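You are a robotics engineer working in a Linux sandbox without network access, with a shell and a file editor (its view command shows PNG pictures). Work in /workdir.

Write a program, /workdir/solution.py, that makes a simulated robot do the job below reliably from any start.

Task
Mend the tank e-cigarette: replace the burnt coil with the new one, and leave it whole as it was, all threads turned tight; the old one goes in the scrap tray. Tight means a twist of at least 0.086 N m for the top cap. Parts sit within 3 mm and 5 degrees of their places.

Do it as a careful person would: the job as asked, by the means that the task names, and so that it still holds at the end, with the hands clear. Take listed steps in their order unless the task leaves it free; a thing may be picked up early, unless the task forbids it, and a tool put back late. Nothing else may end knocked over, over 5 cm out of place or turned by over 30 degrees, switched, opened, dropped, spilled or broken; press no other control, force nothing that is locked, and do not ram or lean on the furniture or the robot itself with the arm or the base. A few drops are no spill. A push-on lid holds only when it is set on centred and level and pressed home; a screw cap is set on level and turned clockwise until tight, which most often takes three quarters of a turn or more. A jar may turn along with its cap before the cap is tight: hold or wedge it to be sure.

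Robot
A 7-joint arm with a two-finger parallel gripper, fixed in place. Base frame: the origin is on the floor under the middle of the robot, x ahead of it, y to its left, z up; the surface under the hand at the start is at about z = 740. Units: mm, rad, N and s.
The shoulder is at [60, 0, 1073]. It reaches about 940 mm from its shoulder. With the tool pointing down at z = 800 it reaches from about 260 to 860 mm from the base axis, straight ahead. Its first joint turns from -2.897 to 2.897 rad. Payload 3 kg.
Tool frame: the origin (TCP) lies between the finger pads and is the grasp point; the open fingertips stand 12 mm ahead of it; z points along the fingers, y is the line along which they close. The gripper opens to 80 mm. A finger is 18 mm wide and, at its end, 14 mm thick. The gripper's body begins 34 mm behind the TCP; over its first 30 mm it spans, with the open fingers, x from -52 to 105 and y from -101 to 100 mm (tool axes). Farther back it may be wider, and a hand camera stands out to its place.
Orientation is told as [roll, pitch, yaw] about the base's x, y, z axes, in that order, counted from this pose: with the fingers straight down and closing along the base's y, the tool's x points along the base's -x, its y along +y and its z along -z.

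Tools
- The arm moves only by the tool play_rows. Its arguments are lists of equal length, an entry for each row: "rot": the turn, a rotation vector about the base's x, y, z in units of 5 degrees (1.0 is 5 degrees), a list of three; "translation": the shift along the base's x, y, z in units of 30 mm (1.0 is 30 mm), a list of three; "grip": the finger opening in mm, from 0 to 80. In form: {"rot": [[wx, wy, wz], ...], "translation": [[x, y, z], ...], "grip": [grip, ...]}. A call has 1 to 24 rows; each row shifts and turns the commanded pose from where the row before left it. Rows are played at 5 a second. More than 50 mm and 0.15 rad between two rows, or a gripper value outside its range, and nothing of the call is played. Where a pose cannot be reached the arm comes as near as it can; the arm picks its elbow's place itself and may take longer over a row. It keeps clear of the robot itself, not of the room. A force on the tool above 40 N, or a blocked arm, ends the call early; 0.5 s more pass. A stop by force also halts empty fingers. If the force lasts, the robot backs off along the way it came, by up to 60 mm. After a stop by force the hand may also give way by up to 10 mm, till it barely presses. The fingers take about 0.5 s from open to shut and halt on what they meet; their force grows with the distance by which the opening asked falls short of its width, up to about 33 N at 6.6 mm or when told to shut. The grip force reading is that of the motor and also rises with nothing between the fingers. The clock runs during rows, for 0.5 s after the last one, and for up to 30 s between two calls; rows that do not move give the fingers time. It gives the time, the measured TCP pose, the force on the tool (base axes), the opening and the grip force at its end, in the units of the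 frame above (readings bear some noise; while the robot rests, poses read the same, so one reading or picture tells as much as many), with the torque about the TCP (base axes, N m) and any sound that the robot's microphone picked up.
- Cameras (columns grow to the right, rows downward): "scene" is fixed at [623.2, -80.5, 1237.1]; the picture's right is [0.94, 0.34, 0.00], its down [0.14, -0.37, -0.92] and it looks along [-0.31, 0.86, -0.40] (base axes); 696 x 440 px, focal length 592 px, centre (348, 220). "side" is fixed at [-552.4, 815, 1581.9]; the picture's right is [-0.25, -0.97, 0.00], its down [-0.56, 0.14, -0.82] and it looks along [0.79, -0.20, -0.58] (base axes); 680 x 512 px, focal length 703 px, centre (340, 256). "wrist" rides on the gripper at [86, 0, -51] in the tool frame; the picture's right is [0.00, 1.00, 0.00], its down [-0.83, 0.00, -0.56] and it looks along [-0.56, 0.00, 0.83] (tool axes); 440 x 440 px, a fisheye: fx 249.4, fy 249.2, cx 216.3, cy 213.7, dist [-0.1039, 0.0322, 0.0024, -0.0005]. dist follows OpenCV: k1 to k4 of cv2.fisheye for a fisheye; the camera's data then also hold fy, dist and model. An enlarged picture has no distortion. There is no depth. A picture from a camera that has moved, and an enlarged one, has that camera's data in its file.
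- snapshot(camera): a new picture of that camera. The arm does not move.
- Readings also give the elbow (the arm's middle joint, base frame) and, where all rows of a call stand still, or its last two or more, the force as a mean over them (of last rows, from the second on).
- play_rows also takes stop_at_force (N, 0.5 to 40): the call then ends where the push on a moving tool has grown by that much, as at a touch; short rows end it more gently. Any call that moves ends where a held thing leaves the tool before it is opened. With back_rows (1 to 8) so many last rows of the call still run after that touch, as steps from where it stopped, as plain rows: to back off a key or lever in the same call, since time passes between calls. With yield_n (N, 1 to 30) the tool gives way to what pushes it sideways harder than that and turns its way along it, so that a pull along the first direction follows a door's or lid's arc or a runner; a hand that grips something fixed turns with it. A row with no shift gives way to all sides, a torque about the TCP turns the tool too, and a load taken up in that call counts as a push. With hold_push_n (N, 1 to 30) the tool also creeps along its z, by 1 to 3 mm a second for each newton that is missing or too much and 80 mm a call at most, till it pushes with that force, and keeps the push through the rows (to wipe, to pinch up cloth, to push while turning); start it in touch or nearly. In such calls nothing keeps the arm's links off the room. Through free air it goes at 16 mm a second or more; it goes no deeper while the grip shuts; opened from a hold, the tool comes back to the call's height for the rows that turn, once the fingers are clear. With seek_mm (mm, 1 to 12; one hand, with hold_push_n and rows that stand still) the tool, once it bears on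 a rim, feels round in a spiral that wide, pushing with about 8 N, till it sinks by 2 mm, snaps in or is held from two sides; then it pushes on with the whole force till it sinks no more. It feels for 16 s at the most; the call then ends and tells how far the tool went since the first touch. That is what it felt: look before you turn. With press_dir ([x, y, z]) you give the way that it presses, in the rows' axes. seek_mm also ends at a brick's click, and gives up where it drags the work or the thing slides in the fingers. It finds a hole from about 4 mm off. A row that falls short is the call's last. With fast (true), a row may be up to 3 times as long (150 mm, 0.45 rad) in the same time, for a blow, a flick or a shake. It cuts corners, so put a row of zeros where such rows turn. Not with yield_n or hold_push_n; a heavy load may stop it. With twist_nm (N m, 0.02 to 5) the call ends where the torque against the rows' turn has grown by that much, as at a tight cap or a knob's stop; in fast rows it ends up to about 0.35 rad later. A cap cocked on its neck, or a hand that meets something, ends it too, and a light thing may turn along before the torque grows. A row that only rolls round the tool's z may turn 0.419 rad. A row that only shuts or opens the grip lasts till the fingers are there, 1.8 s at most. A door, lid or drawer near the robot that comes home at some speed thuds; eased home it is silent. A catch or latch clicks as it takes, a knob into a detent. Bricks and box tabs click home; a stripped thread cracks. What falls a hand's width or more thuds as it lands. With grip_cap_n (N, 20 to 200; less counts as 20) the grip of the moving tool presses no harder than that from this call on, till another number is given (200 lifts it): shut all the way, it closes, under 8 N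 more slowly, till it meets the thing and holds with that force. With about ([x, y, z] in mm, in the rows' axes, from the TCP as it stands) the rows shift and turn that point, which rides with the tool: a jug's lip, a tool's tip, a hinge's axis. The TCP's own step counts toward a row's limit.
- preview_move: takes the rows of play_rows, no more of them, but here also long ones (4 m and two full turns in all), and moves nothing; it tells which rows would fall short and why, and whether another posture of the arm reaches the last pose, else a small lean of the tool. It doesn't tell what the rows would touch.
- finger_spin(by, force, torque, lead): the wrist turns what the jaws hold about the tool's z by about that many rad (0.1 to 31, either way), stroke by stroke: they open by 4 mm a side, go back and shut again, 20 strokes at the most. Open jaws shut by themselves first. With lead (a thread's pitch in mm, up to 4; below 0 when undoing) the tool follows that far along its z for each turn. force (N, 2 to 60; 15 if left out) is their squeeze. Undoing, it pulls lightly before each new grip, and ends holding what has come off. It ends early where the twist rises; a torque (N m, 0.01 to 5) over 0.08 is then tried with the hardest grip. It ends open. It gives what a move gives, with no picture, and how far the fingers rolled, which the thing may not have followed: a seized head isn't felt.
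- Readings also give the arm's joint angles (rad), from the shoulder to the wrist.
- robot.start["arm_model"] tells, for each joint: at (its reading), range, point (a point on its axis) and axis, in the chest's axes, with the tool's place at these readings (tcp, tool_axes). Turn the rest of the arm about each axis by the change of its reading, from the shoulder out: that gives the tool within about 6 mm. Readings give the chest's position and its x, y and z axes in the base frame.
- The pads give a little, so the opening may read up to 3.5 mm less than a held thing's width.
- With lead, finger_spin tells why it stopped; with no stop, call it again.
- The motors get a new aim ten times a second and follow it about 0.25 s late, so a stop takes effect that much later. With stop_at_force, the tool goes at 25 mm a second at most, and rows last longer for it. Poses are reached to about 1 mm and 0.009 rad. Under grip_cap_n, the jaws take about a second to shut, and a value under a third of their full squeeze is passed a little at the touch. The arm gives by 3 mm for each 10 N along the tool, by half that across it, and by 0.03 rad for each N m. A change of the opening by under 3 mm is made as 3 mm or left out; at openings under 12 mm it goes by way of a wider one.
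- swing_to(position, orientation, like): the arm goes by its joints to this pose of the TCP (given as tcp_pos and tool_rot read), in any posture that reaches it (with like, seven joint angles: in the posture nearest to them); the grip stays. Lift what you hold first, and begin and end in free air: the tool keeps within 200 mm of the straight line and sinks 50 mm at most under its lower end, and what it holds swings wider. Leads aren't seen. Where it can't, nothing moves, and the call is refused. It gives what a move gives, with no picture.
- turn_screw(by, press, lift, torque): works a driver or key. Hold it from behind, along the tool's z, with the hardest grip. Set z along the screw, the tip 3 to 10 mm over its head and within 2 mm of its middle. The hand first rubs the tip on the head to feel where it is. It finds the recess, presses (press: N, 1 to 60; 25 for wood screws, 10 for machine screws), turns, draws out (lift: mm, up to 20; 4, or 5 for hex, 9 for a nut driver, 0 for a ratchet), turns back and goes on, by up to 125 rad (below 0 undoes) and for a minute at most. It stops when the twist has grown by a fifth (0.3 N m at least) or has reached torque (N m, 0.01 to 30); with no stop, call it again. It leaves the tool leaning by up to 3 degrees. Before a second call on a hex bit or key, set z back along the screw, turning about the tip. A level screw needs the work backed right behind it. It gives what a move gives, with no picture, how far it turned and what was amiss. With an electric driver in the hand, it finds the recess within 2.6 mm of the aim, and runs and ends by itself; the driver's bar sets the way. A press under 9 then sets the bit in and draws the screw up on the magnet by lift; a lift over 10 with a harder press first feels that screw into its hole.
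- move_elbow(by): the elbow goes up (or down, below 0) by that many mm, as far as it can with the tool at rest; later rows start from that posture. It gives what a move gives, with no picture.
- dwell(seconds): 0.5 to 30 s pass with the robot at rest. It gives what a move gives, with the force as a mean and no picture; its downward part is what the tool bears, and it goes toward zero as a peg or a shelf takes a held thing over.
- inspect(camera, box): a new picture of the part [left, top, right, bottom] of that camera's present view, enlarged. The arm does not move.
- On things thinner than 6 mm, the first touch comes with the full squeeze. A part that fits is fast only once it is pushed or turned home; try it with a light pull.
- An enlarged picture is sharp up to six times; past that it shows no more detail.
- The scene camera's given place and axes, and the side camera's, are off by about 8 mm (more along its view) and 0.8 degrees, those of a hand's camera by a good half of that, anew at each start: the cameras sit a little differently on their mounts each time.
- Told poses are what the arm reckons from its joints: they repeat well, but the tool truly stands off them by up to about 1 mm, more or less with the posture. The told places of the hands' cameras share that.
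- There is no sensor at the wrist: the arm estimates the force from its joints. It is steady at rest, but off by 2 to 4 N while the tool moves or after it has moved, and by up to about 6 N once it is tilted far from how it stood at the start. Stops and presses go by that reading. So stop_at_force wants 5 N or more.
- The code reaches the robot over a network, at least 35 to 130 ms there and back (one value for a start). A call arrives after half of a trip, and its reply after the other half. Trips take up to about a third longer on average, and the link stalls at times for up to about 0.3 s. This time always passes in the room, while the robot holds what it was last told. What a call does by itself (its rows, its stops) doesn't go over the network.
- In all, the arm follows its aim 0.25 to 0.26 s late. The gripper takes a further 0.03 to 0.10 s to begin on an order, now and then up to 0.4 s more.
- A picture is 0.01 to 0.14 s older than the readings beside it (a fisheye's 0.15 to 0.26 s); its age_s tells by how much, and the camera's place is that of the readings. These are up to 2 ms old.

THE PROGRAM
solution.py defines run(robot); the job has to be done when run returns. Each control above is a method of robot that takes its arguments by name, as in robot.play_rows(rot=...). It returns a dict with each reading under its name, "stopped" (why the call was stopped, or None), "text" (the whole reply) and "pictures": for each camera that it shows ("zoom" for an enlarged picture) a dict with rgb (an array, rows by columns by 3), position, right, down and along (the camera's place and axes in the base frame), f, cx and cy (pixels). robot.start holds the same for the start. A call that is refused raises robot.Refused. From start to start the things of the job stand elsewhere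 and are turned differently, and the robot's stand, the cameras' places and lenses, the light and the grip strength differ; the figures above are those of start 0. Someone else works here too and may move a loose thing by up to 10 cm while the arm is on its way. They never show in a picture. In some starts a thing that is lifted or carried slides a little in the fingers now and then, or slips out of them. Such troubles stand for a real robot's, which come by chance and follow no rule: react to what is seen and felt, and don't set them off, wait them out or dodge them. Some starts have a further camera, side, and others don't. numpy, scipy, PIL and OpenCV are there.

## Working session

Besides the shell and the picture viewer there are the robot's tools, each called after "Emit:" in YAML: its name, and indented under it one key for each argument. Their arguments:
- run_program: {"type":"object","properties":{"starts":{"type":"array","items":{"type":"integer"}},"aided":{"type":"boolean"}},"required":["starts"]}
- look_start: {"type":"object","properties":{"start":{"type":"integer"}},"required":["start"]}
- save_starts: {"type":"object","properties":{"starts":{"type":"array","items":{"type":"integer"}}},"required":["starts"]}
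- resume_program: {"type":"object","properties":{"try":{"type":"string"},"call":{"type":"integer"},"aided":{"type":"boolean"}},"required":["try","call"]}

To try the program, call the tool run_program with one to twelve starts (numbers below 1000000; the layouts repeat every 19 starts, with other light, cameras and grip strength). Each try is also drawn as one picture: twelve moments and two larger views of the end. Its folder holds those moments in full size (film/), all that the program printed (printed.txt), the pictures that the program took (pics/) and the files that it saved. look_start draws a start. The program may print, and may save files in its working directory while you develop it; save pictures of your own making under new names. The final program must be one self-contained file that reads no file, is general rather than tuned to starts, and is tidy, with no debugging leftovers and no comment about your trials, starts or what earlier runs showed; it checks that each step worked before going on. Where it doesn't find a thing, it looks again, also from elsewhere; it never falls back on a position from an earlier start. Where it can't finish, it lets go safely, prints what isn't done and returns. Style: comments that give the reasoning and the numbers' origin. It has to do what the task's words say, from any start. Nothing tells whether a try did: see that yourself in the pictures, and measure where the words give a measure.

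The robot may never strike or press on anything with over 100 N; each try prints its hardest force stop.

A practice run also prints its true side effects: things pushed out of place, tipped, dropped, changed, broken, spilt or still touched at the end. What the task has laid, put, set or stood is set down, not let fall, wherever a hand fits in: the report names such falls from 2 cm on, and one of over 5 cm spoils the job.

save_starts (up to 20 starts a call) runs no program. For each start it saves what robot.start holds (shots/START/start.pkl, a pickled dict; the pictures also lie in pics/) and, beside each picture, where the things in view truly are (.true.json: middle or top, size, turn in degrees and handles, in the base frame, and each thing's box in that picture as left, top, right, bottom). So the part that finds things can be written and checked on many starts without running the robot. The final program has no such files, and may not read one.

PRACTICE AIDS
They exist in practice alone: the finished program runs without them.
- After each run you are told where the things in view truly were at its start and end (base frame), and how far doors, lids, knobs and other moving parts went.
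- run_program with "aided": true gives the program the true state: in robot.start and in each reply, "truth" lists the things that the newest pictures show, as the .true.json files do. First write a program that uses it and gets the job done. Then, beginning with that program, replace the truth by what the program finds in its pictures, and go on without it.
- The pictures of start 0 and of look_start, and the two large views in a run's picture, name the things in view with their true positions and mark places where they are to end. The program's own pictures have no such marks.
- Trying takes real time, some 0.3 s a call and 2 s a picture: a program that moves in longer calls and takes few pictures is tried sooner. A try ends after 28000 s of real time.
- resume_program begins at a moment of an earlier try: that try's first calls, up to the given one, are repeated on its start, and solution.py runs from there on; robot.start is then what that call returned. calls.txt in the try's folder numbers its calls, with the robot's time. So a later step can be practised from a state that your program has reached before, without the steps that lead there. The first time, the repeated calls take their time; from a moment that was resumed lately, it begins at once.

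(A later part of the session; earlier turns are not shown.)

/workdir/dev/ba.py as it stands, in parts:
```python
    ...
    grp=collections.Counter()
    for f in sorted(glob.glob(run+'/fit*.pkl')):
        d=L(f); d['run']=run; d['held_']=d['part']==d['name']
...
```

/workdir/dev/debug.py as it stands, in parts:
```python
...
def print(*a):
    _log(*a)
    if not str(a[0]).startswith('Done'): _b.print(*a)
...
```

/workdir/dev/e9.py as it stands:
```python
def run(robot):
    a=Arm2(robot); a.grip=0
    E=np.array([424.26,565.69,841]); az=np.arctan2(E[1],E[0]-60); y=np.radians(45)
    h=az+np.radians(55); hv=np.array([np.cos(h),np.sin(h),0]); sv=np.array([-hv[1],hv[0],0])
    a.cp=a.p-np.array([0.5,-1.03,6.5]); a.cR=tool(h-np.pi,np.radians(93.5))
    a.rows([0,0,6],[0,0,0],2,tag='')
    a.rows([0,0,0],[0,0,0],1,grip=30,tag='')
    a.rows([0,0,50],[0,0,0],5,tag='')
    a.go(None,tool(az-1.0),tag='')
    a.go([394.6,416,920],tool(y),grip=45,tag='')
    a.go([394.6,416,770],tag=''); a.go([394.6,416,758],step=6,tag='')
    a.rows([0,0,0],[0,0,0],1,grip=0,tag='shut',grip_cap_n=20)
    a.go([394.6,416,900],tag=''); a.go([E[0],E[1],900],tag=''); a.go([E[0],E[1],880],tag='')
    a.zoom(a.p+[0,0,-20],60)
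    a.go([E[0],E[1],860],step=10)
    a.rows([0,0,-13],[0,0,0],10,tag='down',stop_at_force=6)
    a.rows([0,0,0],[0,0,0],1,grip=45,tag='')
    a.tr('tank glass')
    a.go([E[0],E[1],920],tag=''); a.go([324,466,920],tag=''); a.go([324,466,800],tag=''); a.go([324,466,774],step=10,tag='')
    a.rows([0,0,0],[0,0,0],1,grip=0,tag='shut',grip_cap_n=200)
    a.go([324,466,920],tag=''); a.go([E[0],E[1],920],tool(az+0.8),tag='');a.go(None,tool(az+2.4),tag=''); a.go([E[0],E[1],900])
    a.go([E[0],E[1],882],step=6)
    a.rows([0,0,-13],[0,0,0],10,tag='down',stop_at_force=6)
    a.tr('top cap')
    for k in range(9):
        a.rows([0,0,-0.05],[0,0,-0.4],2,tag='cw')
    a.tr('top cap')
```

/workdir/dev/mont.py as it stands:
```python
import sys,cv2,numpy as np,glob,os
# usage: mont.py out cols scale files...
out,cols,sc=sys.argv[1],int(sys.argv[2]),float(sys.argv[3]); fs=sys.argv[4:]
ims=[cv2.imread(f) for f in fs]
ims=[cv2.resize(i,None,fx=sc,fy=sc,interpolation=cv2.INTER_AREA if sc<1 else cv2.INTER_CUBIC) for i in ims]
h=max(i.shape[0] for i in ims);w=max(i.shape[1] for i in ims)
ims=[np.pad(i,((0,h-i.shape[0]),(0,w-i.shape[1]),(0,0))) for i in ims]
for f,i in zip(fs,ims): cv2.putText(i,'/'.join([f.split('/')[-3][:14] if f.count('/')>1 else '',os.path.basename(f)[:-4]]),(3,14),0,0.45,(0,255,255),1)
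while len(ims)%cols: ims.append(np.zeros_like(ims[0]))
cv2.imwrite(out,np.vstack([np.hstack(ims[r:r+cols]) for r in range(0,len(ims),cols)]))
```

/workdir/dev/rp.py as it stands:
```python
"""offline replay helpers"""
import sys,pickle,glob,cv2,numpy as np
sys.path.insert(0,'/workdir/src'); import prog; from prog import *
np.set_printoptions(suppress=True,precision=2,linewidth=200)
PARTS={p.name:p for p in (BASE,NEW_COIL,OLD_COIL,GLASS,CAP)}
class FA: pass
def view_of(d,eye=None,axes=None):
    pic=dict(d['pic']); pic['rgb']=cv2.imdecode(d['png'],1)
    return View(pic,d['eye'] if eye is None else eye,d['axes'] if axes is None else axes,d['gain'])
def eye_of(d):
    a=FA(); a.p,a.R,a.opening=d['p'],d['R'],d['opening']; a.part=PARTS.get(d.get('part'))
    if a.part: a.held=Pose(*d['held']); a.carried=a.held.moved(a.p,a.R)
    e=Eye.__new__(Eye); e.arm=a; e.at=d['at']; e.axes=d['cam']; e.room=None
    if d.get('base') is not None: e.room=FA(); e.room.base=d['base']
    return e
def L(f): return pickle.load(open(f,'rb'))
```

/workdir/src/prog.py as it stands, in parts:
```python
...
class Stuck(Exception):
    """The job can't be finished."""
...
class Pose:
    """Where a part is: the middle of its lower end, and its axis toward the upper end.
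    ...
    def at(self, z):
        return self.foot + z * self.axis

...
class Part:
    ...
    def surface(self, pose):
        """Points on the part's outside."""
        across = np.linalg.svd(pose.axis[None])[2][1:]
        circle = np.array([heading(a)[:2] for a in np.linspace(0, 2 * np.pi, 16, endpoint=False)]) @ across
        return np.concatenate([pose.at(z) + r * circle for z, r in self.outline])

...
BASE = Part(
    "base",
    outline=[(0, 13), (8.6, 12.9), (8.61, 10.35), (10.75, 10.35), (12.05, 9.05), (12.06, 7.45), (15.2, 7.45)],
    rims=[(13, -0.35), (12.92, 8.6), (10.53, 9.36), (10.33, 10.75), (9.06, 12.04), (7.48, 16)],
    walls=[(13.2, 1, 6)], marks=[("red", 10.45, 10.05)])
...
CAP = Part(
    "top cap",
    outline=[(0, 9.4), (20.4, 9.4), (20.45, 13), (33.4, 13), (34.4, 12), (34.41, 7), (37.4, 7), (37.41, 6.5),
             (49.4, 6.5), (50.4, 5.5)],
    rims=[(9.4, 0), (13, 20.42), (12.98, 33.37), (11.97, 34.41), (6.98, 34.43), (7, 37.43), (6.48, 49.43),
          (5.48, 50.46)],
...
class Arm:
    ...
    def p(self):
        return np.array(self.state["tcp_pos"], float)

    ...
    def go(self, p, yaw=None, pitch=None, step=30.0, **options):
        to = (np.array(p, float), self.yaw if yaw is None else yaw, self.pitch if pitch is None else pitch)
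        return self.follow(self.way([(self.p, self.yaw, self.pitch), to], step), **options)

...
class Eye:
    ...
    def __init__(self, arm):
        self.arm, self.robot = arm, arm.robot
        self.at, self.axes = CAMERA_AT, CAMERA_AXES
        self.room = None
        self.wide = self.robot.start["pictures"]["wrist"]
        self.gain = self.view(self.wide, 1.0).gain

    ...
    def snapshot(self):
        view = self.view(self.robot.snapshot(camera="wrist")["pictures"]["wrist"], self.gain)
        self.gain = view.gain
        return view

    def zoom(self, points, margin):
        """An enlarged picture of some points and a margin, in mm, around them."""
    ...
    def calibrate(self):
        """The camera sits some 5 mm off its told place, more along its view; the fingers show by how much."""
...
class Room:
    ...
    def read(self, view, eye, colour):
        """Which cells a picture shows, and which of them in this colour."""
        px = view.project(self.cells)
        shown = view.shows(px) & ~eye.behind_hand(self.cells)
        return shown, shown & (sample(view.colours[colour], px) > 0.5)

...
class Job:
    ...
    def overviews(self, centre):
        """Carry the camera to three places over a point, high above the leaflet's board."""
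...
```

View /tmp/m.png

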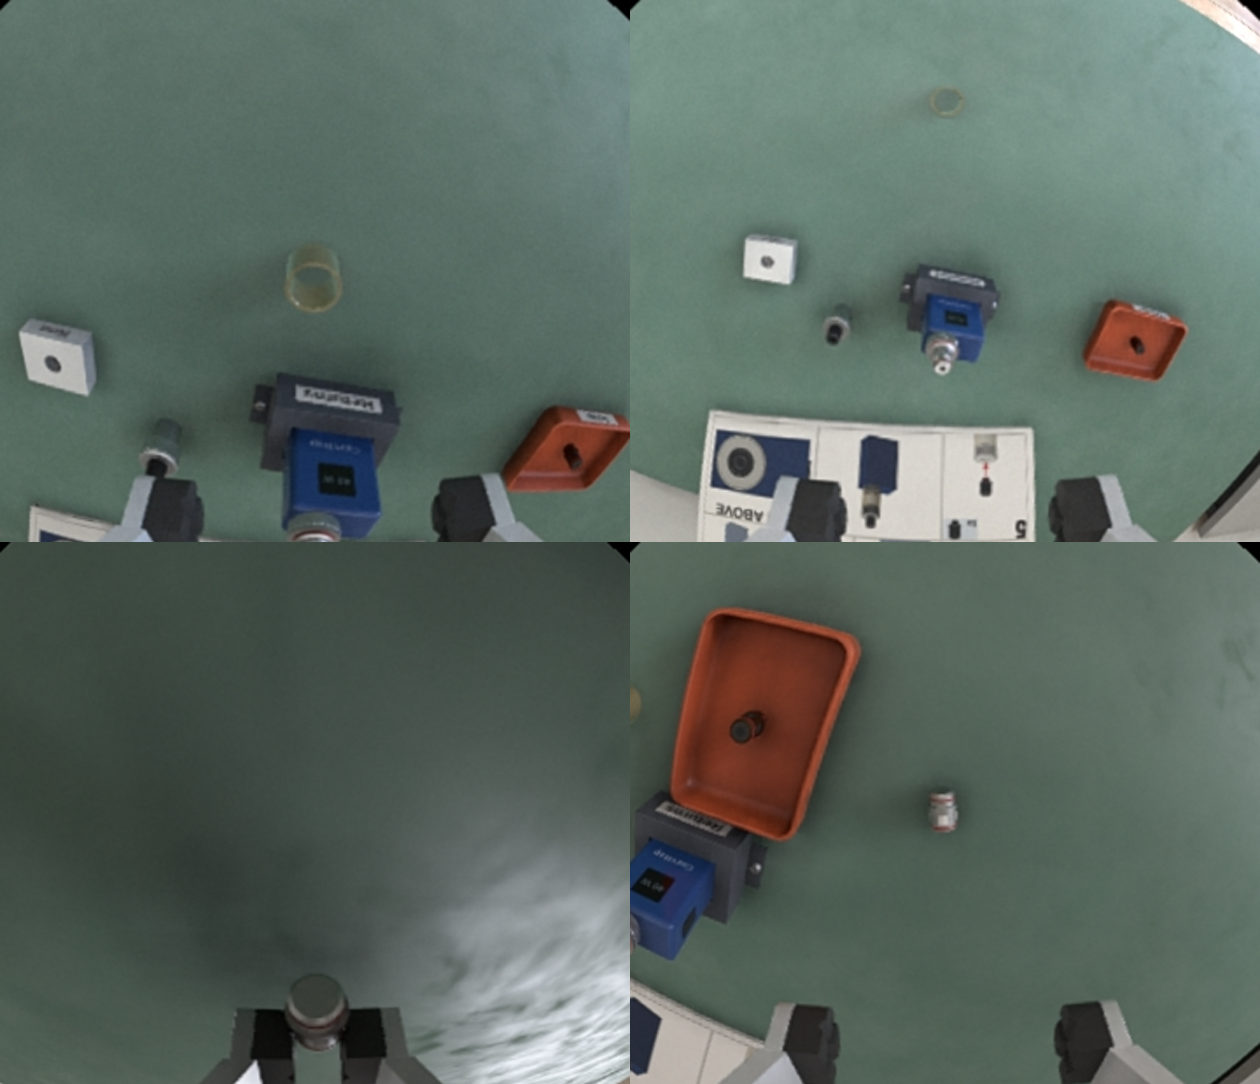

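```bash
cd /workdir && cat > dev/t9.py <<'E'
"""true/false fit statistics"""
import sys; sys.path.insert(0,'dev'); from rp import *
NAME={'glass':'tank glass'}
rows={}
for run in sys.argv[1:]:
  for f in sorted(glob.glob(run+'/fit*.pkl')):
    d=L(f); part=PARTS.get(d['name'])
    if part is None or part is BASE: continue
    t=d['truth'].get(NAME.get(part.name,part.name))
    mid=Pose(*d['fit']).at(17.2 if part is CAP else part.length/2)
    good=t is not None and np.linalg.norm(mid-np.array(t['centre']))<5
    rows.setdefault((part.name,good),[]).append((d['edges'],d['colour'],f[5:].replace('_start','s').replace('/fit',':')[:-4]))
for (n,g),r in sorted(rows.items()):
    print(n,g,len(r))
    if g:
        print('   low sum:',' '.join('%.2f/%.2f(%s)'%x for x in sorted(r,key=lambda x:x[0]+.3*x[1])[:5]))
        print('   low col:',' '.join('%.2f/%.2f(%s)'%x for x in sorted(r,key=lambda x:x[1])[:4]))
    else:
        print('   high sum:',' '.join('%.2f/%.2f(%s)'%x for x in sorted(r,key=lambda x:-x[0]-.3*x[1])[:7]))
E
python dev/t9.py runs/027_start{1,10,12} runs/028_*; grep -n -B3 -A3 "slipped\|isn't where" runs/028_start7/log.txt | cut -c1-230
```

```text
burnt coil True 50
   low sum: 0.79/0.72(027s1:020) 0.77/1.00(028s15:019) 0.77/1.00(027s10:016) 0.78/0.99(028s7:022) 0.78/0.99(028s15:015)
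   low col: 0.79/0.72(027s1:020) 0.82/0.93(027s1:019) 0.80/0.97(027s1:017) 0.81/0.98(027s12:019)
glass False 63
   high sum: 0.65/0.00(028s13:063) 0.63/0.00(028s13:047) 0.58/0.00(028s13:071) 0.55/0.00(028s14:037) 0.44/0.35(028s13:041) 0.52/0.08(028s14:046) 0.54/0.00(028s14:053)
glass True 118
   low sum: 0.81/0.04(028s14:047) 0.81/0.13(028s14:055) 0.73/0.86(028s14:058) 0.72/1.00(027s12:013) 0.76/0.90(027s10:039)
   low col: 0.81/0.04(028s14:047) 0.81/0.13(028s14:055) 0.87/0.56(027s10:028) 0.95/0.57(028s16:033)
new coil False 12
   high sum: 0.54/0.00(028s7:039) 0.53/0.00(028s7:031) 0.50/0.00(028s7:044) 0.33/0.00(028s7:006) 0.33/0.00(028s7:007) 0.31/0.00(028s7:004) 0.29/0.00(028s7:005)
new coil True 123
   low sum: 0.55/0.51(028s18:004) 0.77/0.08(028s7:038) 0.79/0.10(028s7:037) 0.56/0.88(028s7:033) 0.53/0.99(027s12:004)
   low col: 0.77/0.08(028s7:038) 0.79/0.10(028s7:037) 0.86/0.27(028s13:028) 0.85/0.32(028s13:029)
top cap True 114
   low sum: 0.73/0.61(027s1:008) 0.82/0.33(028s18:042) 0.68/0.98(028s7:068) 0.75/0.76(028s18:009) 0.79/0.65(028s16:042)
   low col: 0.82/0.33(028s18:042) 0.73/0.61(027s1:008) 0.79/0.65(028s16:042) 0.83/0.72(028s16:009)
105-   fit030 new coil   n=3 reach=4 foot [399.47 618.79 758.61] axis [-0.673  0.74  -0.001] edges 0.71 colour 0.97  (10.0 px/mm, 0.2s)
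106-      held [ 0.47 10.43  8.8 ] [-0.001 -1.    -0.004] True
107-107 t=207 play_r n=24  p=[338.1, 616.5, 848.0] q7=-1.82 o=0.0 F=[2.4, 1.4, -2.0] stopped in row 9: the held thing left the tool; the commanded pose is now the measured one
108:While trying to put the new coil on: the new coil slipped out of the fingers.
109-108 t=209 play_r n=3  p=[338.0, 616.7, 848.1] q7=-1.83 o=13.9 F=[2.0, 1.4, -0.9] 
110-109 t=210 play_r n=3  p=[337.9, 616.8, 893.1] q7=-1.83 o=13.9 F=[1.6, 0.3, -1.5] 
111-110 t=212 play_r n=7  p=[338.3, 616.5, 1060.5] q7=-1.85 o=13.9 F=[1.9, -0.1, -1.0] 
--
128-   fit038 new coil   n=19 reach=12 foot [363.59 667.77 759.49] axis [-0.519 -0.852 -0.075] edges 0.77 colour 0.08  (13.6 px/mm, 0.6s)
129-      held [15.94  0.    4.4 ] [-0.952 -0.     0.305] False
130-131 t=245 play_r n=24  p=[318.7, 641.1, 838.1] q7=-2.02 o=0.0 F=[1.4, 1.8, -2.1] stopped in row 9: the held thing left the tool; the commanded pose is now the measured one
131:While trying to put the new coil on: the new coil slipped out of the fingers.
132-132 t=247 play_r n=3  p=[318.9, 641.0, 838.1] q7=-2.02 o=13.9 F=[1.3, 1.4, -2.1] 
133-133 t=248 play_r n=3  p=[318.8, 641.0, 883.3] q7=-2.02 o=13.9 F=[0.2, 1.7, -1.5] 
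134-134 t=250 play_r n=7  p=[318.5, 641.3, 1060.2] q7=-2.04 o=13.9 F=[1.5, 0.8, -0.7] 
--
140-   fit042 new coil   n=38 reach=12 foot [344.16 655.65 746.88] axis [-0.847 -0.53  -0.054] edges 0.74 colour 1.00  (6.9 px/mm, 1.5s)
141-144 t=270 play_r n=23  p=[335.3, 650.1, 794.9] q7=2.08 o=35.6 F=[1.0, 0.9, -2.5] 
142-   fit043 new coil   n=5 reach=10 foot [338.33 644.73 746.88] axis [-0.674 -0.737 -0.052] edges 0.15 colour 0.00  (8.6 px/mm, 0.5s)
143:While trying to put the new coil on: the new coil isn't where it was.
144-146 t=272 play_r n=3  p=[335.3, 650.1, 795.1] q7=2.08 o=49.8 F=[1.0, 1.0, -2.5] 
145-147 t=273 play_r n=3  p=[334.9, 650.4, 839.9] q7=2.07 o=49.8 F=[0.6, 0.2, -2.4] 
146-148 t=276 play_r n=9  p=[334.6, 650.7, 1059.9] q7=2.07 o=49.8 F=[0.4, 0.9, -1.9] 
```

```bash
cd /workdir && sed -n 112,130p runs/028_start7/log.txt | cut -c1-200; python dev/mont.py /tmp/m.png 4 0.75 runs/028_start7/fit036.jpg runs/028_start7/fit037.jpg runs/028_start13/fit028.jpg runs/028_start18/fit042.jpg
```

```text
111 t=216 play_r n=18  p=[302.0, 467.0, 1059.7] q7=-0.05 o=13.9 F=[1.6, 1.2, -1.4] 
   fit031 new coil   n=38 reach=11 foot [312.58 482.98 760.98] axis [ 0.006 -0.012 -1.   ] edges 0.53 colour 0.00  (3.7 px/mm, 1.5s)
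   fit032 new coil   n=38 reach=11 foot [256.38 536.05 760.91] axis [-0.015  0.005 -1.   ] edges 0.27 colour 0.00  (3.6 px/mm, 1.3s)
   fit033 new coil   n=38 reach=11 foot [364.49 666.56 747.52] axis [-0.511 -0.858 -0.057] edges 0.56 colour 0.88  (3.2 px/mm, 1.3s)
116 t=225 play_r n=15  p=[359.4, 657.1, 890.0] q7=0.28 o=60.4 F=[0.9, 1.1, -1.5] 
   fit034 new coil   n=38 reach=12 foot [363.81 668.3  746.45] axis [-0.514 -0.856 -0.051] edges 0.76 colour 1.00  (6.7 px/mm, 1.3s)
120 t=232 play_r n=24  p=[356.9, 654.9, 890.0] q7=-2.59 o=28.4 F=[2.0, 0.0, -1.2] 
121 t=234 play_r n=6  p=[357.6, 654.9, 794.2] q7=-2.72 o=28.4 F=[1.8, 1.4, -1.2] 
   fit035 new coil   n=5 reach=10 foot [363.   667.87 746.63] axis [-0.517 -0.854 -0.056] edges 0.75 colour 1.00  (9.9 px/mm, 0.5s)
123 t=236 play_r n=2  p=[354.7, 655.1, 794.3] q7=-2.70 o=28.4 F=[1.5, 0.8, -1.6] 
124 t=238 play_r n=8 {'stop_at_force': 9} p=[354.4, 655.0, 755.5] q7=-2.71 o=28.4 F=[0.5, 2.2, -0.4] 
   fit036 new coil   n=5 reach=4 foot [363.28 667.69 746.52] axis [-0.506 -0.86  -0.062] edges 0.78 colour 0.38  (14.3 px/mm, 0.4s)
126 t=239 play_r n=2  p=[356.1, 655.3, 754.8] q7=-2.73 o=28.4 F=[0.9, 0.9, -1.6] 
127 t=241 play_r n=3 {'grip_cap_n': 33} p=[356.0, 655.3, 754.7] q7=-2.73 o=12.5 F=[0.5, 0.8, -1.9] 
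128 t=242 play_r n=2  p=[355.7, 654.9, 766.9] q7=-2.72 o=12.5 F=[0.4, 0.8, -1.2] 
   fit037 new coil   n=3 reach=4 foot [363.62 667.81 759.51] axis [-0.519 -0.851 -0.075] edges 0.79 colour 0.10  (13.6 px/mm, 0.2s)
   fit038 new coil   n=19 reach=12 foot [363.59 667.77 759.49] axis [-0.519 -0.852 -0.075] edges 0.77 colour 0.08  (13.6 px/mm, 0.6s)
      held [15.94  0.    4.4 ] [-0.952 -0.     0.305] False
131 t=245 play_r n=24  p=[318.7, 641.1, 838.1] q7=-2.02 o=0.0 F=[1.4, 1.8, -2.1] stopped in row 9: the held thing left the tool; the commanded pose is now the measured one
```

View /tmp/m.png

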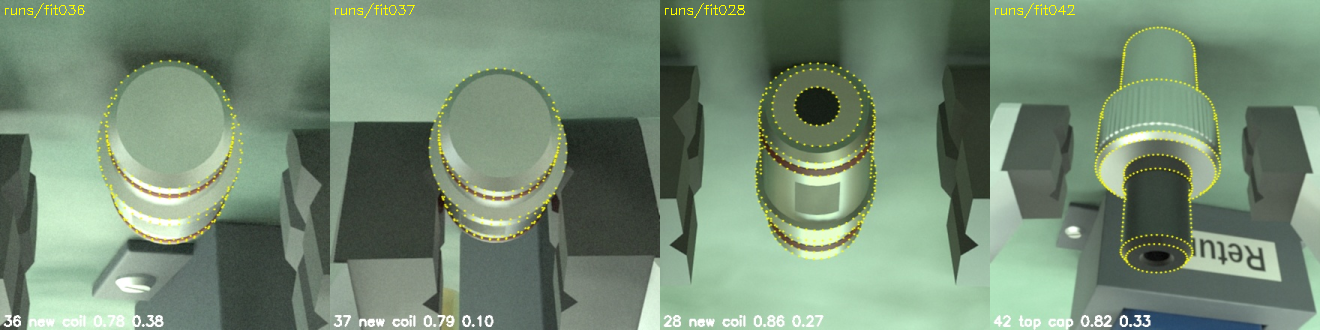

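```bash
cd /workdir && cat src/prog.py dev/debug.py > solution.py && cat >> solution.py <<'E'
def _dump(self):
    out=[]
    for view in self.overviews(self.room.base):
        z={}
        for part,pose in self.room.loose.items():
            v=self.eye.zoom(part.surface(pose),25); z[part.name]=dict(png=cv2.imencode('.png',v.raw['rgb'])[1],pic={k:x for k,x in v.raw.items() if k!='rgb'},eye=v.eye,axes=v.axes,gain=v.gain)
        a=self.arm
        out.append(dict(png=cv2.imencode('.png',view.raw['rgb'])[1],pic={k:v for k,v in view.raw.items() if k!='rgb'},eye=view.eye,axes=view.axes,gain=view.gain,p=a.p,R=a.R,opening=a.opening,at=self.eye.at,cam=self.eye.axes,base=self.room.base,zooms=z))
    r=self.room
    _pk.dump(dict(views=out,bare=r.bare,votes=r.votes,stack=r.stack,tray=self.tray,loose={p.name:(q.foot,q.axis) for p,q in r.loose.items()}),open('parked.pkl','wb'))
    raise Stuck('dump')
Job.put_on=lambda self,part:_dump(self)
E
```

```text
(no output)
```

Emit:
run_program:
  starts: [19,21,23,26,28,31,33,35]

```text
start 19: the program ran to its end; ended at 191 s after 105 calls; force stops 0; side effects: none; picture: runs/029_start19/film.png
truly, at the start (base frame, mm): tank glass middle [424.0, 566.0, 846.0], turned -45.0 degrees; new coil middle [555.0, 520.0, 747.0], turned -102.0 degrees; top cap middle [424.0, 566.0, 855.0], turned -45.0 degrees; mouthpiece middle [424.0, 566.0, 877.0], turned -45.0 degrees; scrap tray top [269.0, 721.0, 744.0], turned -45.0 degrees
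truly, at the end (base frame, mm): tank glass middle [327.0, 540.0, 752.0], turned 51.0 degrees; new coil middle [555.0, 520.0, 747.0], turned -102.0 degrees; top cap middle [370.0, 481.0, 757.0], turned -45.0 degrees; mouthpiece middle [370.0, 481.0, 779.0], turned -45.0 degrees; burnt coil middle [269.0, 722.0, 754.0], turned -29.0 degrees; scrap tray top [269.0, 721.0, 744.0], turned -45.0 degrees; returned e-cigarette middle [418.0, 572.0, 793.0], turned -45.0 degrees; coil block middle [537.0, 438.0, 748.0], turned -45.0 degrees; tank leaflet middle [575.0, 848.0, 873.0], turned -42.0 degrees
Stopped: dump. Not done: push in the new coil; set the glass on; screw the top cap tight.

start 21: the program ran to its end; ended at 192 s after 104 calls; force stops 0; side effects: none; picture: runs/029_start21/film.png
truly, at the start (base frame, mm): tank glass middle [460.0, 530.0, 846.0], turned -45.0 degrees; new coil middle [454.0, 426.0, 747.0], turned 154.0 degrees; top cap middle [460.0, 530.0, 855.0], turned -45.0 degrees; mouthpiece middle [460.0, 530.0, 877.0], turned -45.0 degrees; scrap tray top [304.0, 686.0, 744.0], turned -45.0 degrees; coil block middle [573.0, 403.0, 748.0], turned -45.0 degrees
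truly, at the end (base frame, mm): tank glass middle [376.0, 585.0, 752.0], turned 10.0 degrees; new coil middle [454.0, 426.0, 747.0], turned 154.0 degrees; top cap middle [361.0, 513.0, 757.0], turned -37.0 degrees; mouthpiece middle [361.0, 513.0, 779.0], turned -37.0 degrees; burnt coil middle [304.0, 686.0, 754.0], turned -24.0 degrees; scrap tray top [304.0, 686.0, 744.0], turned -45.0 degrees; returned e-cigarette middle [453.0, 537.0, 793.0], turned -44.0 degrees; coil block middle [573.0, 403.0, 748.0], turned -45.0 degrees; tank leaflet middle [721.0, 726.0, 873.0], turned -44.0 degrees
Stopped: dump. Not done: push in the new coil; set the glass on; screw the top cap tight.

start 23: the program ran to its end; ended at 200 s after 105 calls; force stops 0; side effects: none; picture: runs/029_start23/film.png
truly, at the start (base frame, mm): tank glass middle [600.0, 150.0, 846.0], turned -90.0 degrees; new coil middle [644.0, 32.0, 747.0], turned 43.0 degrees; top cap middle [600.0, 150.0, 855.0], turned -90.0 degrees; mouthpiece middle [600.0, 150.0, 877.0], turned -90.0 degrees; scrap tray top [600.0, 370.0, 744.0], turned -90.0 degrees; coil block middle [590.0, -20.0, 748.0], turned -90.0 degrees; returned e-cigarette middle [600.0, 159.0, 793.0], turned -90.0 degrees
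truly, at the end (base frame, mm): tank glass middle [510.0, 197.0, 752.0], turned 8.0 degrees; new coil middle [644.0, 32.0, 747.0], turned 43.0 degrees; top cap middle [504.0, 123.0, 757.0], turned -93.0 degrees; mouthpiece middle [504.0, 123.0, 779.0], turned -93.0 degrees; burnt coil middle [600.0, 371.0, 754.0], turned -74.0 degrees; scrap tray top [600.0, 370.0, 744.0], turned -90.0 degrees; returned e-cigarette middle [600.0, 159.0, 793.0], turned -90.0 degrees; coil block middle [590.0, -20.0, 748.0], turned -90.0 degrees
Stopped: dump. Not done: push in the new coil; set the glass on; screw the top cap tight.

start 26: the program ran to its end; ended at 92 s after 69 calls; force stops 2, the hardest at 46 N; side effects: tk mod was pushed out of place; picture: runs/029_start26/film.png
truly, at the start (base frame, mm): tank glass middle [354.0, 566.0, 846.0], turned -45.0 degrees; new coil middle [393.0, 628.0, 747.0], turned 132.0 degrees; top cap middle [354.0, 566.0, 855.0], turned -45.0 degrees; mouthpiece middle [354.0, 566.0, 877.0], turned -45.0 degrees; scrap tray top [198.0, 721.0, 744.0], turned -45.0 degrees
truly, at the end (base frame, mm): tank glass middle [262.0, 606.0, 840.0], turned 149.0 degrees; new coil middle [393.0, 628.0, 747.0], turned 132.0 degrees; top cap middle [262.0, 606.0, 849.0], turned 5.0 degrees; mouthpiece middle [262.0, 606.0, 871.0], turned 5.0 degrees; scrap tray top [198.0, 721.0, 744.0], turned -45.0 degrees; returned e-cigarette middle [269.0, 601.0, 787.0], turned 150.0 degrees; coil block middle [467.0, 438.0, 748.0], turned -45.0 degrees; scrap tray middle [198.0, 721.0, 751.0], turned -45.0 degrees; tank leaflet middle [653.0, 684.0, 873.0], turned -52.0 degrees
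While trying to take off the top cap: the arm was stopped on its way.
Stopped: couldn't take off the glass. Not done: lift off the glass; put the burnt coil in the tray; push in the new coil; set the glass on; screw the top cap tight.

start 28: the program ran to its end; ended at 187 s after 105 calls; force stops 0; side effects: none; picture: runs/029_start28/film.png
truly, at the start (base frame, mm): tank glass middle [566.0, 566.0, 846.0], turned -45.0 degrees; new coil middle [617.0, 511.0, 747.0], turned 103.0 degrees; top cap middle [566.0, 566.0, 855.0], turned -45.0 degrees; mouthpiece middle [566.0, 566.0, 877.0], turned -45.0 degrees; scrap tray top [503.0, 655.0, 744.0], turned 18.0 degrees
truly, at the end (base frame, mm): tank glass middle [543.0, 468.0, 752.0], turned 19.0 degrees; new coil middle [617.0, 511.0, 747.0], turned 103.0 degrees; top cap middle [483.0, 510.0, 757.0], turned -42.0 degrees; mouthpiece middle [483.0, 510.0, 779.0], turned -42.0 degrees; burnt coil middle [506.0, 657.0, 754.0], turned -15.0 degrees; scrap tray top [503.0, 655.0, 744.0], turned 18.0 degrees; returned e-cigarette middle [559.0, 572.0, 793.0], turned -45.0 degrees; coil block middle [679.0, 438.0, 748.0], turned -45.0 degrees; tank leaflet middle [768.0, 717.0, 873.0], turned -38.0 degrees; scrap tray middle [503.0, 655.0, 751.0], turned 18.0 degrees
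Stopped: dump. Not done: push in the new coil; set the glass on; screw the top cap tight.

start 31: the program ran to its end; ended at 186 s after 104 calls; force stops 0; side effects: none; picture: runs/029_start31/film.png
truly, at the start (base frame, mm): tank glass middle [424.0, 566.0, 846.0], turned -45.0 degrees; new coil middle [433.0, 397.0, 747.0], turned 98.0 degrees; top cap middle [424.0, 566.0, 855.0], turned -45.0 degrees; mouthpiece middle [424.0, 566.0, 877.0], turned -45.0 degrees; scrap tray top [269.0, 721.0, 744.0], turned -45.0 degrees
truly, at the end (base frame, mm): tank glass middle [325.0, 566.0, 752.0], turned -56.0 degrees; new coil middle [433.0, 397.0, 747.0], turned 98.0 degrees; top cap middle [353.0, 496.0, 757.0], turned -50.0 degrees; mouthpiece middle [353.0, 496.0, 779.0], turned -50.0 degrees; burnt coil middle [269.0, 722.0, 754.0], turned -27.0 degrees; scrap tray top [269.0, 721.0, 744.0], turned -45.0 degrees; returned e-cigarette middle [418.0, 572.0, 793.0], turned -45.0 degrees; coil block middle [537.0, 438.0, 748.0], turned -45.0 degrees; tank leaflet middle [610.0, 844.0, 873.0], turned -45.0 degrees
Stopped: dump. Not done: push in the new coil; set the glass on; screw the top cap tight.

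start 33: the program ran to its end; ended at 188 s after 107 calls; force stops 0; side effects: none; picture: runs/029_start33/film.png
truly, at the start (base frame, mm): tank glass middle [460.0, 601.0, 846.0], turned -45.0 degrees; new coil middle [369.0, 748.0, 747.0], turned 146.0 degrees; top cap middle [460.0, 601.0, 855.0], turned -45.0 degrees; mouthpiece middle [460.0, 601.0, 877.0], turned -45.0 degrees; scrap tray top [372.0, 559.0, 744.0], turned 46.0 degrees
truly, at the end (base frame, mm): tank glass middle [451.0, 501.0, 752.0], turned -49.0 degrees; new coil middle [369.0, 748.0, 747.0], turned 146.0 degrees; top cap middle [551.0, 562.0, 757.0], turned -76.0 degrees; mouthpiece middle [551.0, 562.0, 779.0], turned -76.0 degrees; burnt coil middle [374.0, 560.0, 754.0], turned -40.0 degrees; scrap tray top [372.0, 559.0, 744.0], turned 46.0 degrees; returned e-cigarette middle [453.0, 607.0, 793.0], turned -45.0 degrees; coil block middle [573.0, 474.0, 748.0], turned -45.0 degrees; tank leaflet middle [713.0, 747.0, 873.0], turned -49.0 degrees; scrap tray middle [372.0, 559.0, 751.0], turned 46.0 degrees
Stopped: dump. Not done: push in the new coil; set the glass on; screw the top cap tight.

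start 35: the program ran to its end; ended at 185 s after 100 calls; force stops 0; side effects: none; picture: runs/029_start35/film.png
truly, at the start (base frame, mm): tank glass middle [600.0, 100.0, 846.0], turned -90.0 degrees; new coil middle [643.0, -41.0, 747.0], turned 101.0 degrees; top cap middle [600.0, 100.0, 855.0], turned -90.0 degrees; mouthpiece middle [600.0, 100.0, 877.0], turned -90.0 degrees; scrap tray top [600.0, 320.0, 744.0], turned -90.0 degrees
truly, at the end (base frame, mm): tank glass middle [501.0, 82.0, 752.0], turned -90.0 degrees; new coil middle [643.0, -41.0, 747.0], turned 101.0 degrees; top cap middle [488.0, 13.0, 753.0], turned 10.0 degrees; mouthpiece middle [615.0, 23.0, 747.0], turned -63.0 degrees; burnt coil middle [601.0, 321.0, 754.0], turned -70.0 degrees; scrap tray top [600.0, 320.0, 744.0], turned -90.0 degrees; returned e-cigarette middle [600.0, 109.0, 793.0], turned -90.0 degrees; tank leaflet middle [857.0, -25.0, 873.0], turned -98.0 degrees; coil block middle [590.0, -70.0, 748.0], turned -90.0 degrees
While trying to take off the top cap: the top cap slipped out of the fingers.
Stopped: dump. Not done: push in the new coil; set the glass on; screw the top cap tight.
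```

```bash
cd /workdir && awk '/Done: find/{f=1} f' runs/029_start26/log.txt | cut -c1-420 | head -32; echo; awk '/Done: find/{f=1} f' runs/029_start35/log.txt | cut -c1-330 | sed -n 9,24p
```

```text
Done: find the e-cigarette, the tray and the new coil
 24 t=27 play_r n=3  p=[248.7, 644.8, 1059.7] q7=0.26 o=43.9 F=[0.9, 0.1, 0.4] 
 25 t=30 play_r n=12  p=[354.4, 568.6, 918.6] q7=0.07 o=43.9 F=[-1.1, 2.1, 0.2] 
   fit011 top cap    n=4 reach=5 foot [354.04 566.11 838.38] axis [-0.005 -0.007  1.   ] edges 0.83 colour 0.98  (5.7 px/mm, 0.5s)
 27 t=32 play_r n=4  p=[354.2, 565.4, 911.5] q7=0.08 o=40.0 F=[-0.9, 0.6, -1.1] 
   fit012 top cap    n=1 reach=10 foot [354.23 565.91 838.68] axis [-0.004 -0.007  1.   ] edges 0.80 colour 0.94  (4.9 px/mm, 0.2s)
 29 t=33 play_r n=2  p=[354.4, 565.4, 911.7] q7=0.08 o=40.0 F=[-1.0, 0.7, -1.1] 
 30 t=36 play_r n=8 {'stop_at_force': 9} p=[354.0, 565.5, 873.5] q7=0.09 o=40.0 F=[0.8, -0.5, 1.0] 
   fit013 top cap    n=1 reach=4 foot [354.02 565.89 838.7 ] axis [-0.003 -0.007  1.   ] edges 0.84 colour 0.98  (4.7 px/mm, 0.2s)
 32 t=37 play_r n=3 {'grip_cap_n': 33} p=[354.0, 565.5, 873.1] q7=0.10 o=25.2 F=[0.6, -0.5, 1.0] 
 33 t=46 finger n=0 {'by': -20, 'force': 25, 'lead': -0.85} p=[353.6, 565.7, 877.6] q7=-3.40 o=25.2 F=[0.6, 1.0, -3.5] fingers rolled: -3.84 strokes: 2 stopped: it has come off its thread and is still held
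 34 t=47 play_r n=3 {'grip_cap_n': 33} p=[353.5, 565.7, 877.5] q7=-3.40 o=25.2 F=[0.6, 1.0, -3.3] 
 35 t=49 play_r n=4  p=[353.2, 565.8, 903.8] q7=-3.42 o=25.2 F=[-1.7, -1.1, -3.4] 
   fit014 top cap    n=3 reach=4 foot [353.28 565.71 869.18] axis [-0.003  0.005  1.   ] edges 0.78 colour 1.00  (4.5 px/mm, 0.3s)
      held [ 0.03  0.06 34.62] [ 0.001 -0.002 -1.   ] True
 38 t=55 play_r n=24  p=[294.3, 526.3, 904.3] q7=-0.62 o=25.2 F=[1.6, 0.9, -2.8] 
 39 t=58 play_r n=14  p=[272.0, 516.6, 862.8] q7=0.53 o=25.2 F=[-1.5, -1.9, -4.0] stops so far: 1, the hardest at 46 N stopped in row 13: the force on the tool passed its limit at 46 N (the readings are from after the stop); the commanded pose is now the measured one
While trying to take off the top cap: the arm was stopped on its way.
   fit015 top cap    n=3 reach=4 foot [271.17 515.84 834.48] axis [ 0.    -0.001  1.   ] edges 0.82 colour 0.96  (4.7 px/mm, 0.3s)
      held [ 1.38 -0.02 28.31] [-0.008  0.002 -1.   ] True
 42 t=62 play_r n=15  p=[263.5, 610.2, 860.3] q7=-0.52 o=25.2 F=[-0.8, -1.0, -1.3] stops so far: 2, the hardest at 46 N stopped in row 14: the force on the tool passed its limit at 40 N (the readings are from after the stop); the commanded pose is now the measured one
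 43 t=63 play_r n=14 {'stop_at_force': 6} p=[264.2, 610.5, 860.1] q7=-0.52 o=25.2 F=[-0.7, -0.8, 0.6] stops so far: 2, the hardest at 46 N stopped in row 2: the force on the tool changed by as much as was asked; the commanded pose now lies on the row's line, as far along as the tool got
 44 t=64 play_r n=3  p=[264.2, 610.5, 860.1] q7=-0.52 o=39.2 F=[-0.3, 0.0, 0.2] stops so far: 2, the hardest at 46 N
 45 t=65 play_r n=3  p=[264.4, 610.2, 904.9] q7=-0.54 o=39.2 F=[-1.1, 0.7, -1.3] stops so far: 2, the hardest at 46 N
 46 t=67 play_r n=3  p=[264.4, 610.2, 904.9] q7=-0.54 o=44.3 F=[-1.2, 0.7, -1.1] stops so far: 2, the hardest at 46 N
 47 t=70 play_r n=11  p=[354.1, 565.7, 918.4] q7=0.14 o=44.3 F=[1.4, 1.1, -2.2] stops so far: 2, the hardest at 46 N
   fit016 top cap    n=4 reach=5 foot [353.85 563.37 840.52] axis [-0.006 -0.003  1.   ] edges 0.09 colour 0.00  (5.8 px/mm, 0.5s)
Done: unscrew the top cap
 49 t=71 play_r n=3  p=[354.0, 565.7, 918.4] q7=0.14 o=44.3 F=[1.4, 1.1, -2.1] stops so far: 2, the hardest at 46 N
 50 t=73 play_r n=4  p=[353.6, 566.5, 888.3] q7=0.17 o=44.3 F=[0.5, -0.3, 0.3] stops so far: 2, the hardest at 46 N
   fit017 glass      n=4 reach=5 foot [349.93 566.2  835.27] axis [0.001 0.002 1.   ] edges 0.09 colour 0.00  (7.2 px/mm, 0.3s)
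 52 t=74 play_r n=3  p=[353.9, 566.5, 888.5] q7=0.17 o=44.3 F=[0.5, -0.3, 0.2] stops so far: 2, the hardest at 46 N

   fit007 top cap    n=1 reach=4 foot [599.51 100.21 837.04] axis [ 0.005 -0.001  1.   ] edges 0.85 colour 1.00  (4.8 px/mm, 0.1s)
 24 t=27 play_r n=3 {'grip_cap_n': 33} p=[599.4, 100.2, 871.5] q7=0.06 o=25.3 F=[0.6, -2.5, 0.0] 
 25 t=91 finger n=0 {'by': -20, 'force': 25, 'lead': -0.85} p=[599.2, 101.3, 878.4] q7=-3.58 o=25.3 F=[0.2, -1.1, -2.4] fingers rolled: -16.581 strokes: 6 stopped: it has come off its thread and is still held
 26 t=92 play_r n=3 {'grip_cap_n': 33} p=[599.2, 101.3, 878.3] q7=-3.58 o=25.3 F=[0.2, -1.2, -2.4] 
 27 t=93 play_r n=4  p=[599.4, 100.7, 903.4] q7=-3.57 o=25.3 F=[-1.0, -1.3, -2.7] 
   fit008 top cap    n=3 reach=4 foot [599.11 100.67 869.1 ] axis [ 0.006 -0.003  1.   ] edges 0.84 colour 1.00  (4.7 px/mm, 0.3s)
      held [-0.1  -0.24 34.3 ] [-0.002  0.007 -1.   ] True
 30 t=98 play_r n=24  p=[560.6, 93.2, 904.1] q7=-2.23 o=0.0 F=[-1.8, -1.4, -1.2] heard: pop stopped in row 14: the held thing left the tool; the commanded pose is now the measured one
While trying to take off the top cap: the top cap slipped out of the fingers.
 31 t=99 play_r n=3  p=[560.6, 93.0, 903.9] q7=-2.23 o=14.1 F=[-1.7, -1.6, -1.5] 
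 32 t=100 play_r n=3  p=[560.7, 93.4, 949.4] q7=-2.35 o=14.1 F=[-0.6, -1.4, -2.5] 
 33 t=102 play_r n=3  p=[560.7, 93.4, 949.4] q7=-2.35 o=44.1 F=[-0.6, -1.3, -2.6] 
 34 t=107 play_r n=23  p=[599.1, 101.0, 917.8] q7=0.17 o=44.1 F=[0.7, -1.6, 0.3] 
   fit009 top cap    n=4 reach=5 foot [591.52 100.24 837.37] axis [0.008 0.001 1.   ] edges 0.16 colour 0.00  (5.9 px/mm, 0.5s)
Done: unscrew the top cap
 36 t=109 play_r n=3  p=[599.1, 101.0, 917.9] q7=0.17 o=44.1 F=[0.6, -1.6, 0.3] 
```

```bash
cd /workdir && cat dev/ba.py | head -60; tail -2 runs/029_start35/calls.txt; cat src/prog.py dev/debug.py > solution.py && cat >> solution.py <<'E'
def _run(robot):
    j=Job(robot); a=j.arm; e=j.eye; e.calibrate(); out=[]
    for name,c,yaws in (('mouth',np.array([615,23,747.]),(-1.6,-.8,0,.8,2.4)),('cap',np.array([488,13,753.]),(-1.6,-.8,0,.8,1.6,2.4))):
        a.grip=70
        for yaw in yaws:
            a.go(np.r_[a.p[:2],920]); a.go(np.r_[c[:2],920],yaw,0); a.go(np.r_[c[:2],860 if name=='mouth' else 830])
            v=e.zoom(c[None],18 if name=='mouth' else 26); cv2.imwrite(f'z{len(out):02d}.jpg',(255*np.clip(v.rgb/220,0,1)**.75).astype(np.uint8)[:,:,::-1])
            out.append(dict(name=name,png=cv2.imencode('.png',v.raw['rgb'])[1],pic={k:x for k,x in v.raw.items() if k!='rgb'},eye=v.eye,axes=v.axes,gain=v.gain,p=a.p,R=a.R,opening=a.opening,at=e.at,cam=e.axes,truth=dict(robot.truth)))
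    _pk.dump(out,open('shots.pkl','wb'))
E
python - <<'E'
s=open('/workdir/solution.py').read()
s=s.replace('self.wide = self.robot.start["pictures"]["wrist"]','self.wide = self.robot.snapshot(camera="wrist")["pictures"]["wrist"]')
open('/workdir/solution.py','w').write(s)
E
```

```text
from rp import *
import scipy.sparse as sp, scipy.sparse.linalg as spl, collections
runs=sys.argv[1:]
SH={'base':BASE,'new coil':NEW_COIL,'burnt coil':OLD_COIL,'glass':GLASS,'top cap':CAP}
for p in SH.values(): p.rims=np.array(p.rims,float); p.walls=np.array(p.walls,float)
R0={k:(p.rims.copy(),p.walls.copy()) for k,p in SH.items()}
FE=np.array(Fingers.EDGES,float); FE0=FE.copy()
fits=[]; cam={}
for run in runs:
    grp=collections.Counter()
    for f in sorted(glob.glob(run+'/fit*.pkl')):
        d=L(f); d['run']=run; d['held_']=d['part']==d['name']
        if d['held_']: grp[d['name']]+=1
        d['grp']=(run,d['name'],grp[d['name']])
        if d['edges']<0.62 or d['colour']<0.3: continue
        d['v']=view_of(d); d['v'].slopes; d['v'].grain; 
        d['v'].slopes=tuple(s.astype(np.float32) for s in d['v'].slopes); d['v'].rgb=np.zeros((440,440,1),np.uint8)
        d['v'].grain=d['v'].grain; del d['png']
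        d['pose']=Pose(*d['fit']); fits.append(d)
        if d['name']!='fingers': cam[run]=[d['at'].copy(),d['cam'].copy()]
fits=[d for d in fits if d['run'] in cam]
print(len(fits),'fits')
idx={}
def ix(*k): return idx.setdefault(k,len(idx))
val=collections.defaultdict(float)
def points(part,pose,eye):
    to=eye-pose.foot; front=unit(to-pose.axis*(to@pose.axis)); side=np.cross(pose.axis,front); out=[]
    for i,(r,z) in enumerate(part.rims):
        a=np.linspace(-np.pi,np.pi,int(5*r)+12,endpoint=False); o=np.cos(a)[:,None]*front+np.sin(a)[:,None]*side
        out.append((('rim',i),pose.at(z)+r*o,np.cross(pose.axis,o),o))
    for i,(r,lo,hi) in enumerate(part.walls):
        z=np.arange(lo,hi,.8); g=np.arccos(r/max(to@front,r))
        for s in(-1,1):
            o=np.tile(np.cos(g)*front+s*np.sin(g)*side,(len(z),1))
            out.append((('wall',i),pose.foot+z[:,None]*pose.axis+r*o,np.tile(pose.axis,(len(z),1)),o))
    return out
for it,reach_mm in enumerate((.5,.45,.4,.35,.3,.3,.3)):
    I,J,V,B=[],[],[],[]
    def eq(terms,b,sig):
        for k,c in terms: I.append(len(B)); J.append(k); V.append(c/sig)
        B.append(b/sig)
    stat=collections.defaultdict(list); last={}
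    for n,d in enumerate(fits):
        v=d['v']; R=d['R']; at,ax=cam[d['run']]; v.eye=d['p']+R@at; v.axes=ax@R.T
        e=eye_of(d); e.at=at; name=d['name']; pose=d['pose']; sc=v.scale(pose.foot); reach=max(2,sc*reach_mm)
        feats=[]
        if name=='fingers':
            for i,(a,b) in enumerate(FE):
                for s in(1,-1):
                    ln=(np.linspace(a,b,12)+[0,d['opening']/2,0])*[1,s,1]; P=d['p']+ln@R.T
                    feats.append((P,unit(np.gradient(P,axis=0)),[(ix('fe',i,c),np.tile(R[:,c]*(s if c==1 else 1),(12,1))) for c in range(3)],('fe',i)))
        else:
            part=SH[name]; mid=part.middle(pose)
            for (kind,i),P,T,O in points(part,pose,v.eye):
                h=part.hides(pose,P,v.eye)|e.behind_hand(P)
                if not d['held_']:
                    if e.arm.part: h|=e.arm.part.hides(e.arm.carried,P,v.eye)
                    if e.room and part is not BASE: h|=BASE.hides(Pose(e.room.base),P,v.eye)
                P,T,O=P[~h],T[~h],O[~h]
                if len(P)<3: continue
99 184.1 s play_rows
100 185.1 s play_rows
```

Emit:
resume_program:
  try: "029_start35"
  call: 100
  aided: true

```text
start 35: the program ran to its end; ended at 253 s after 49 calls; force stops 0; side effects: none; picture: runs/030_start35/film.png
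truly, at the start (base frame, mm): tank glass middle [600.0, 100.0, 846.0], turned -90.0 degrees; new coil middle [643.0, -41.0, 747.0], turned 101.0 degrees; top cap middle [600.0, 100.0, 855.0], turned -90.0 degrees; mouthpiece middle [600.0, 100.0, 877.0], turned -90.0 degrees; scrap tray top [600.0, 320.0, 744.0], turned -90.0 degrees
truly, at the end (base frame, mm): tank glass middle [501.0, 82.0, 752.0], turned -90.0 degrees; new coil middle [643.0, -41.0, 747.0], turned 101.0 degrees; top cap middle [488.0, 13.0, 753.0], turned 10.0 degrees; mouthpiece middle [615.0, 23.0, 747.0], turned -63.0 degrees; burnt coil middle [601.0, 321.0, 754.0], turned -70.0 degrees; scrap tray top [600.0, 320.0, 744.0], turned -90.0 degrees; returned e-cigarette middle [600.0, 109.0, 793.0], turned -90.0 degrees; coil block middle [590.0, -70.0, 748.0], turned -90.0 degrees; scrap tray middle [600.0, 320.0, 751.0], turned -90.0 degrees; tank leaflet middle [857.0, -25.0, 873.0], turned -98.0 degrees
```

```bash
cd /workdir && python dev/mont.py /tmp/m.png 4 0.72 runs/030_start35/z*.jpg
```

```text
(no output)
```

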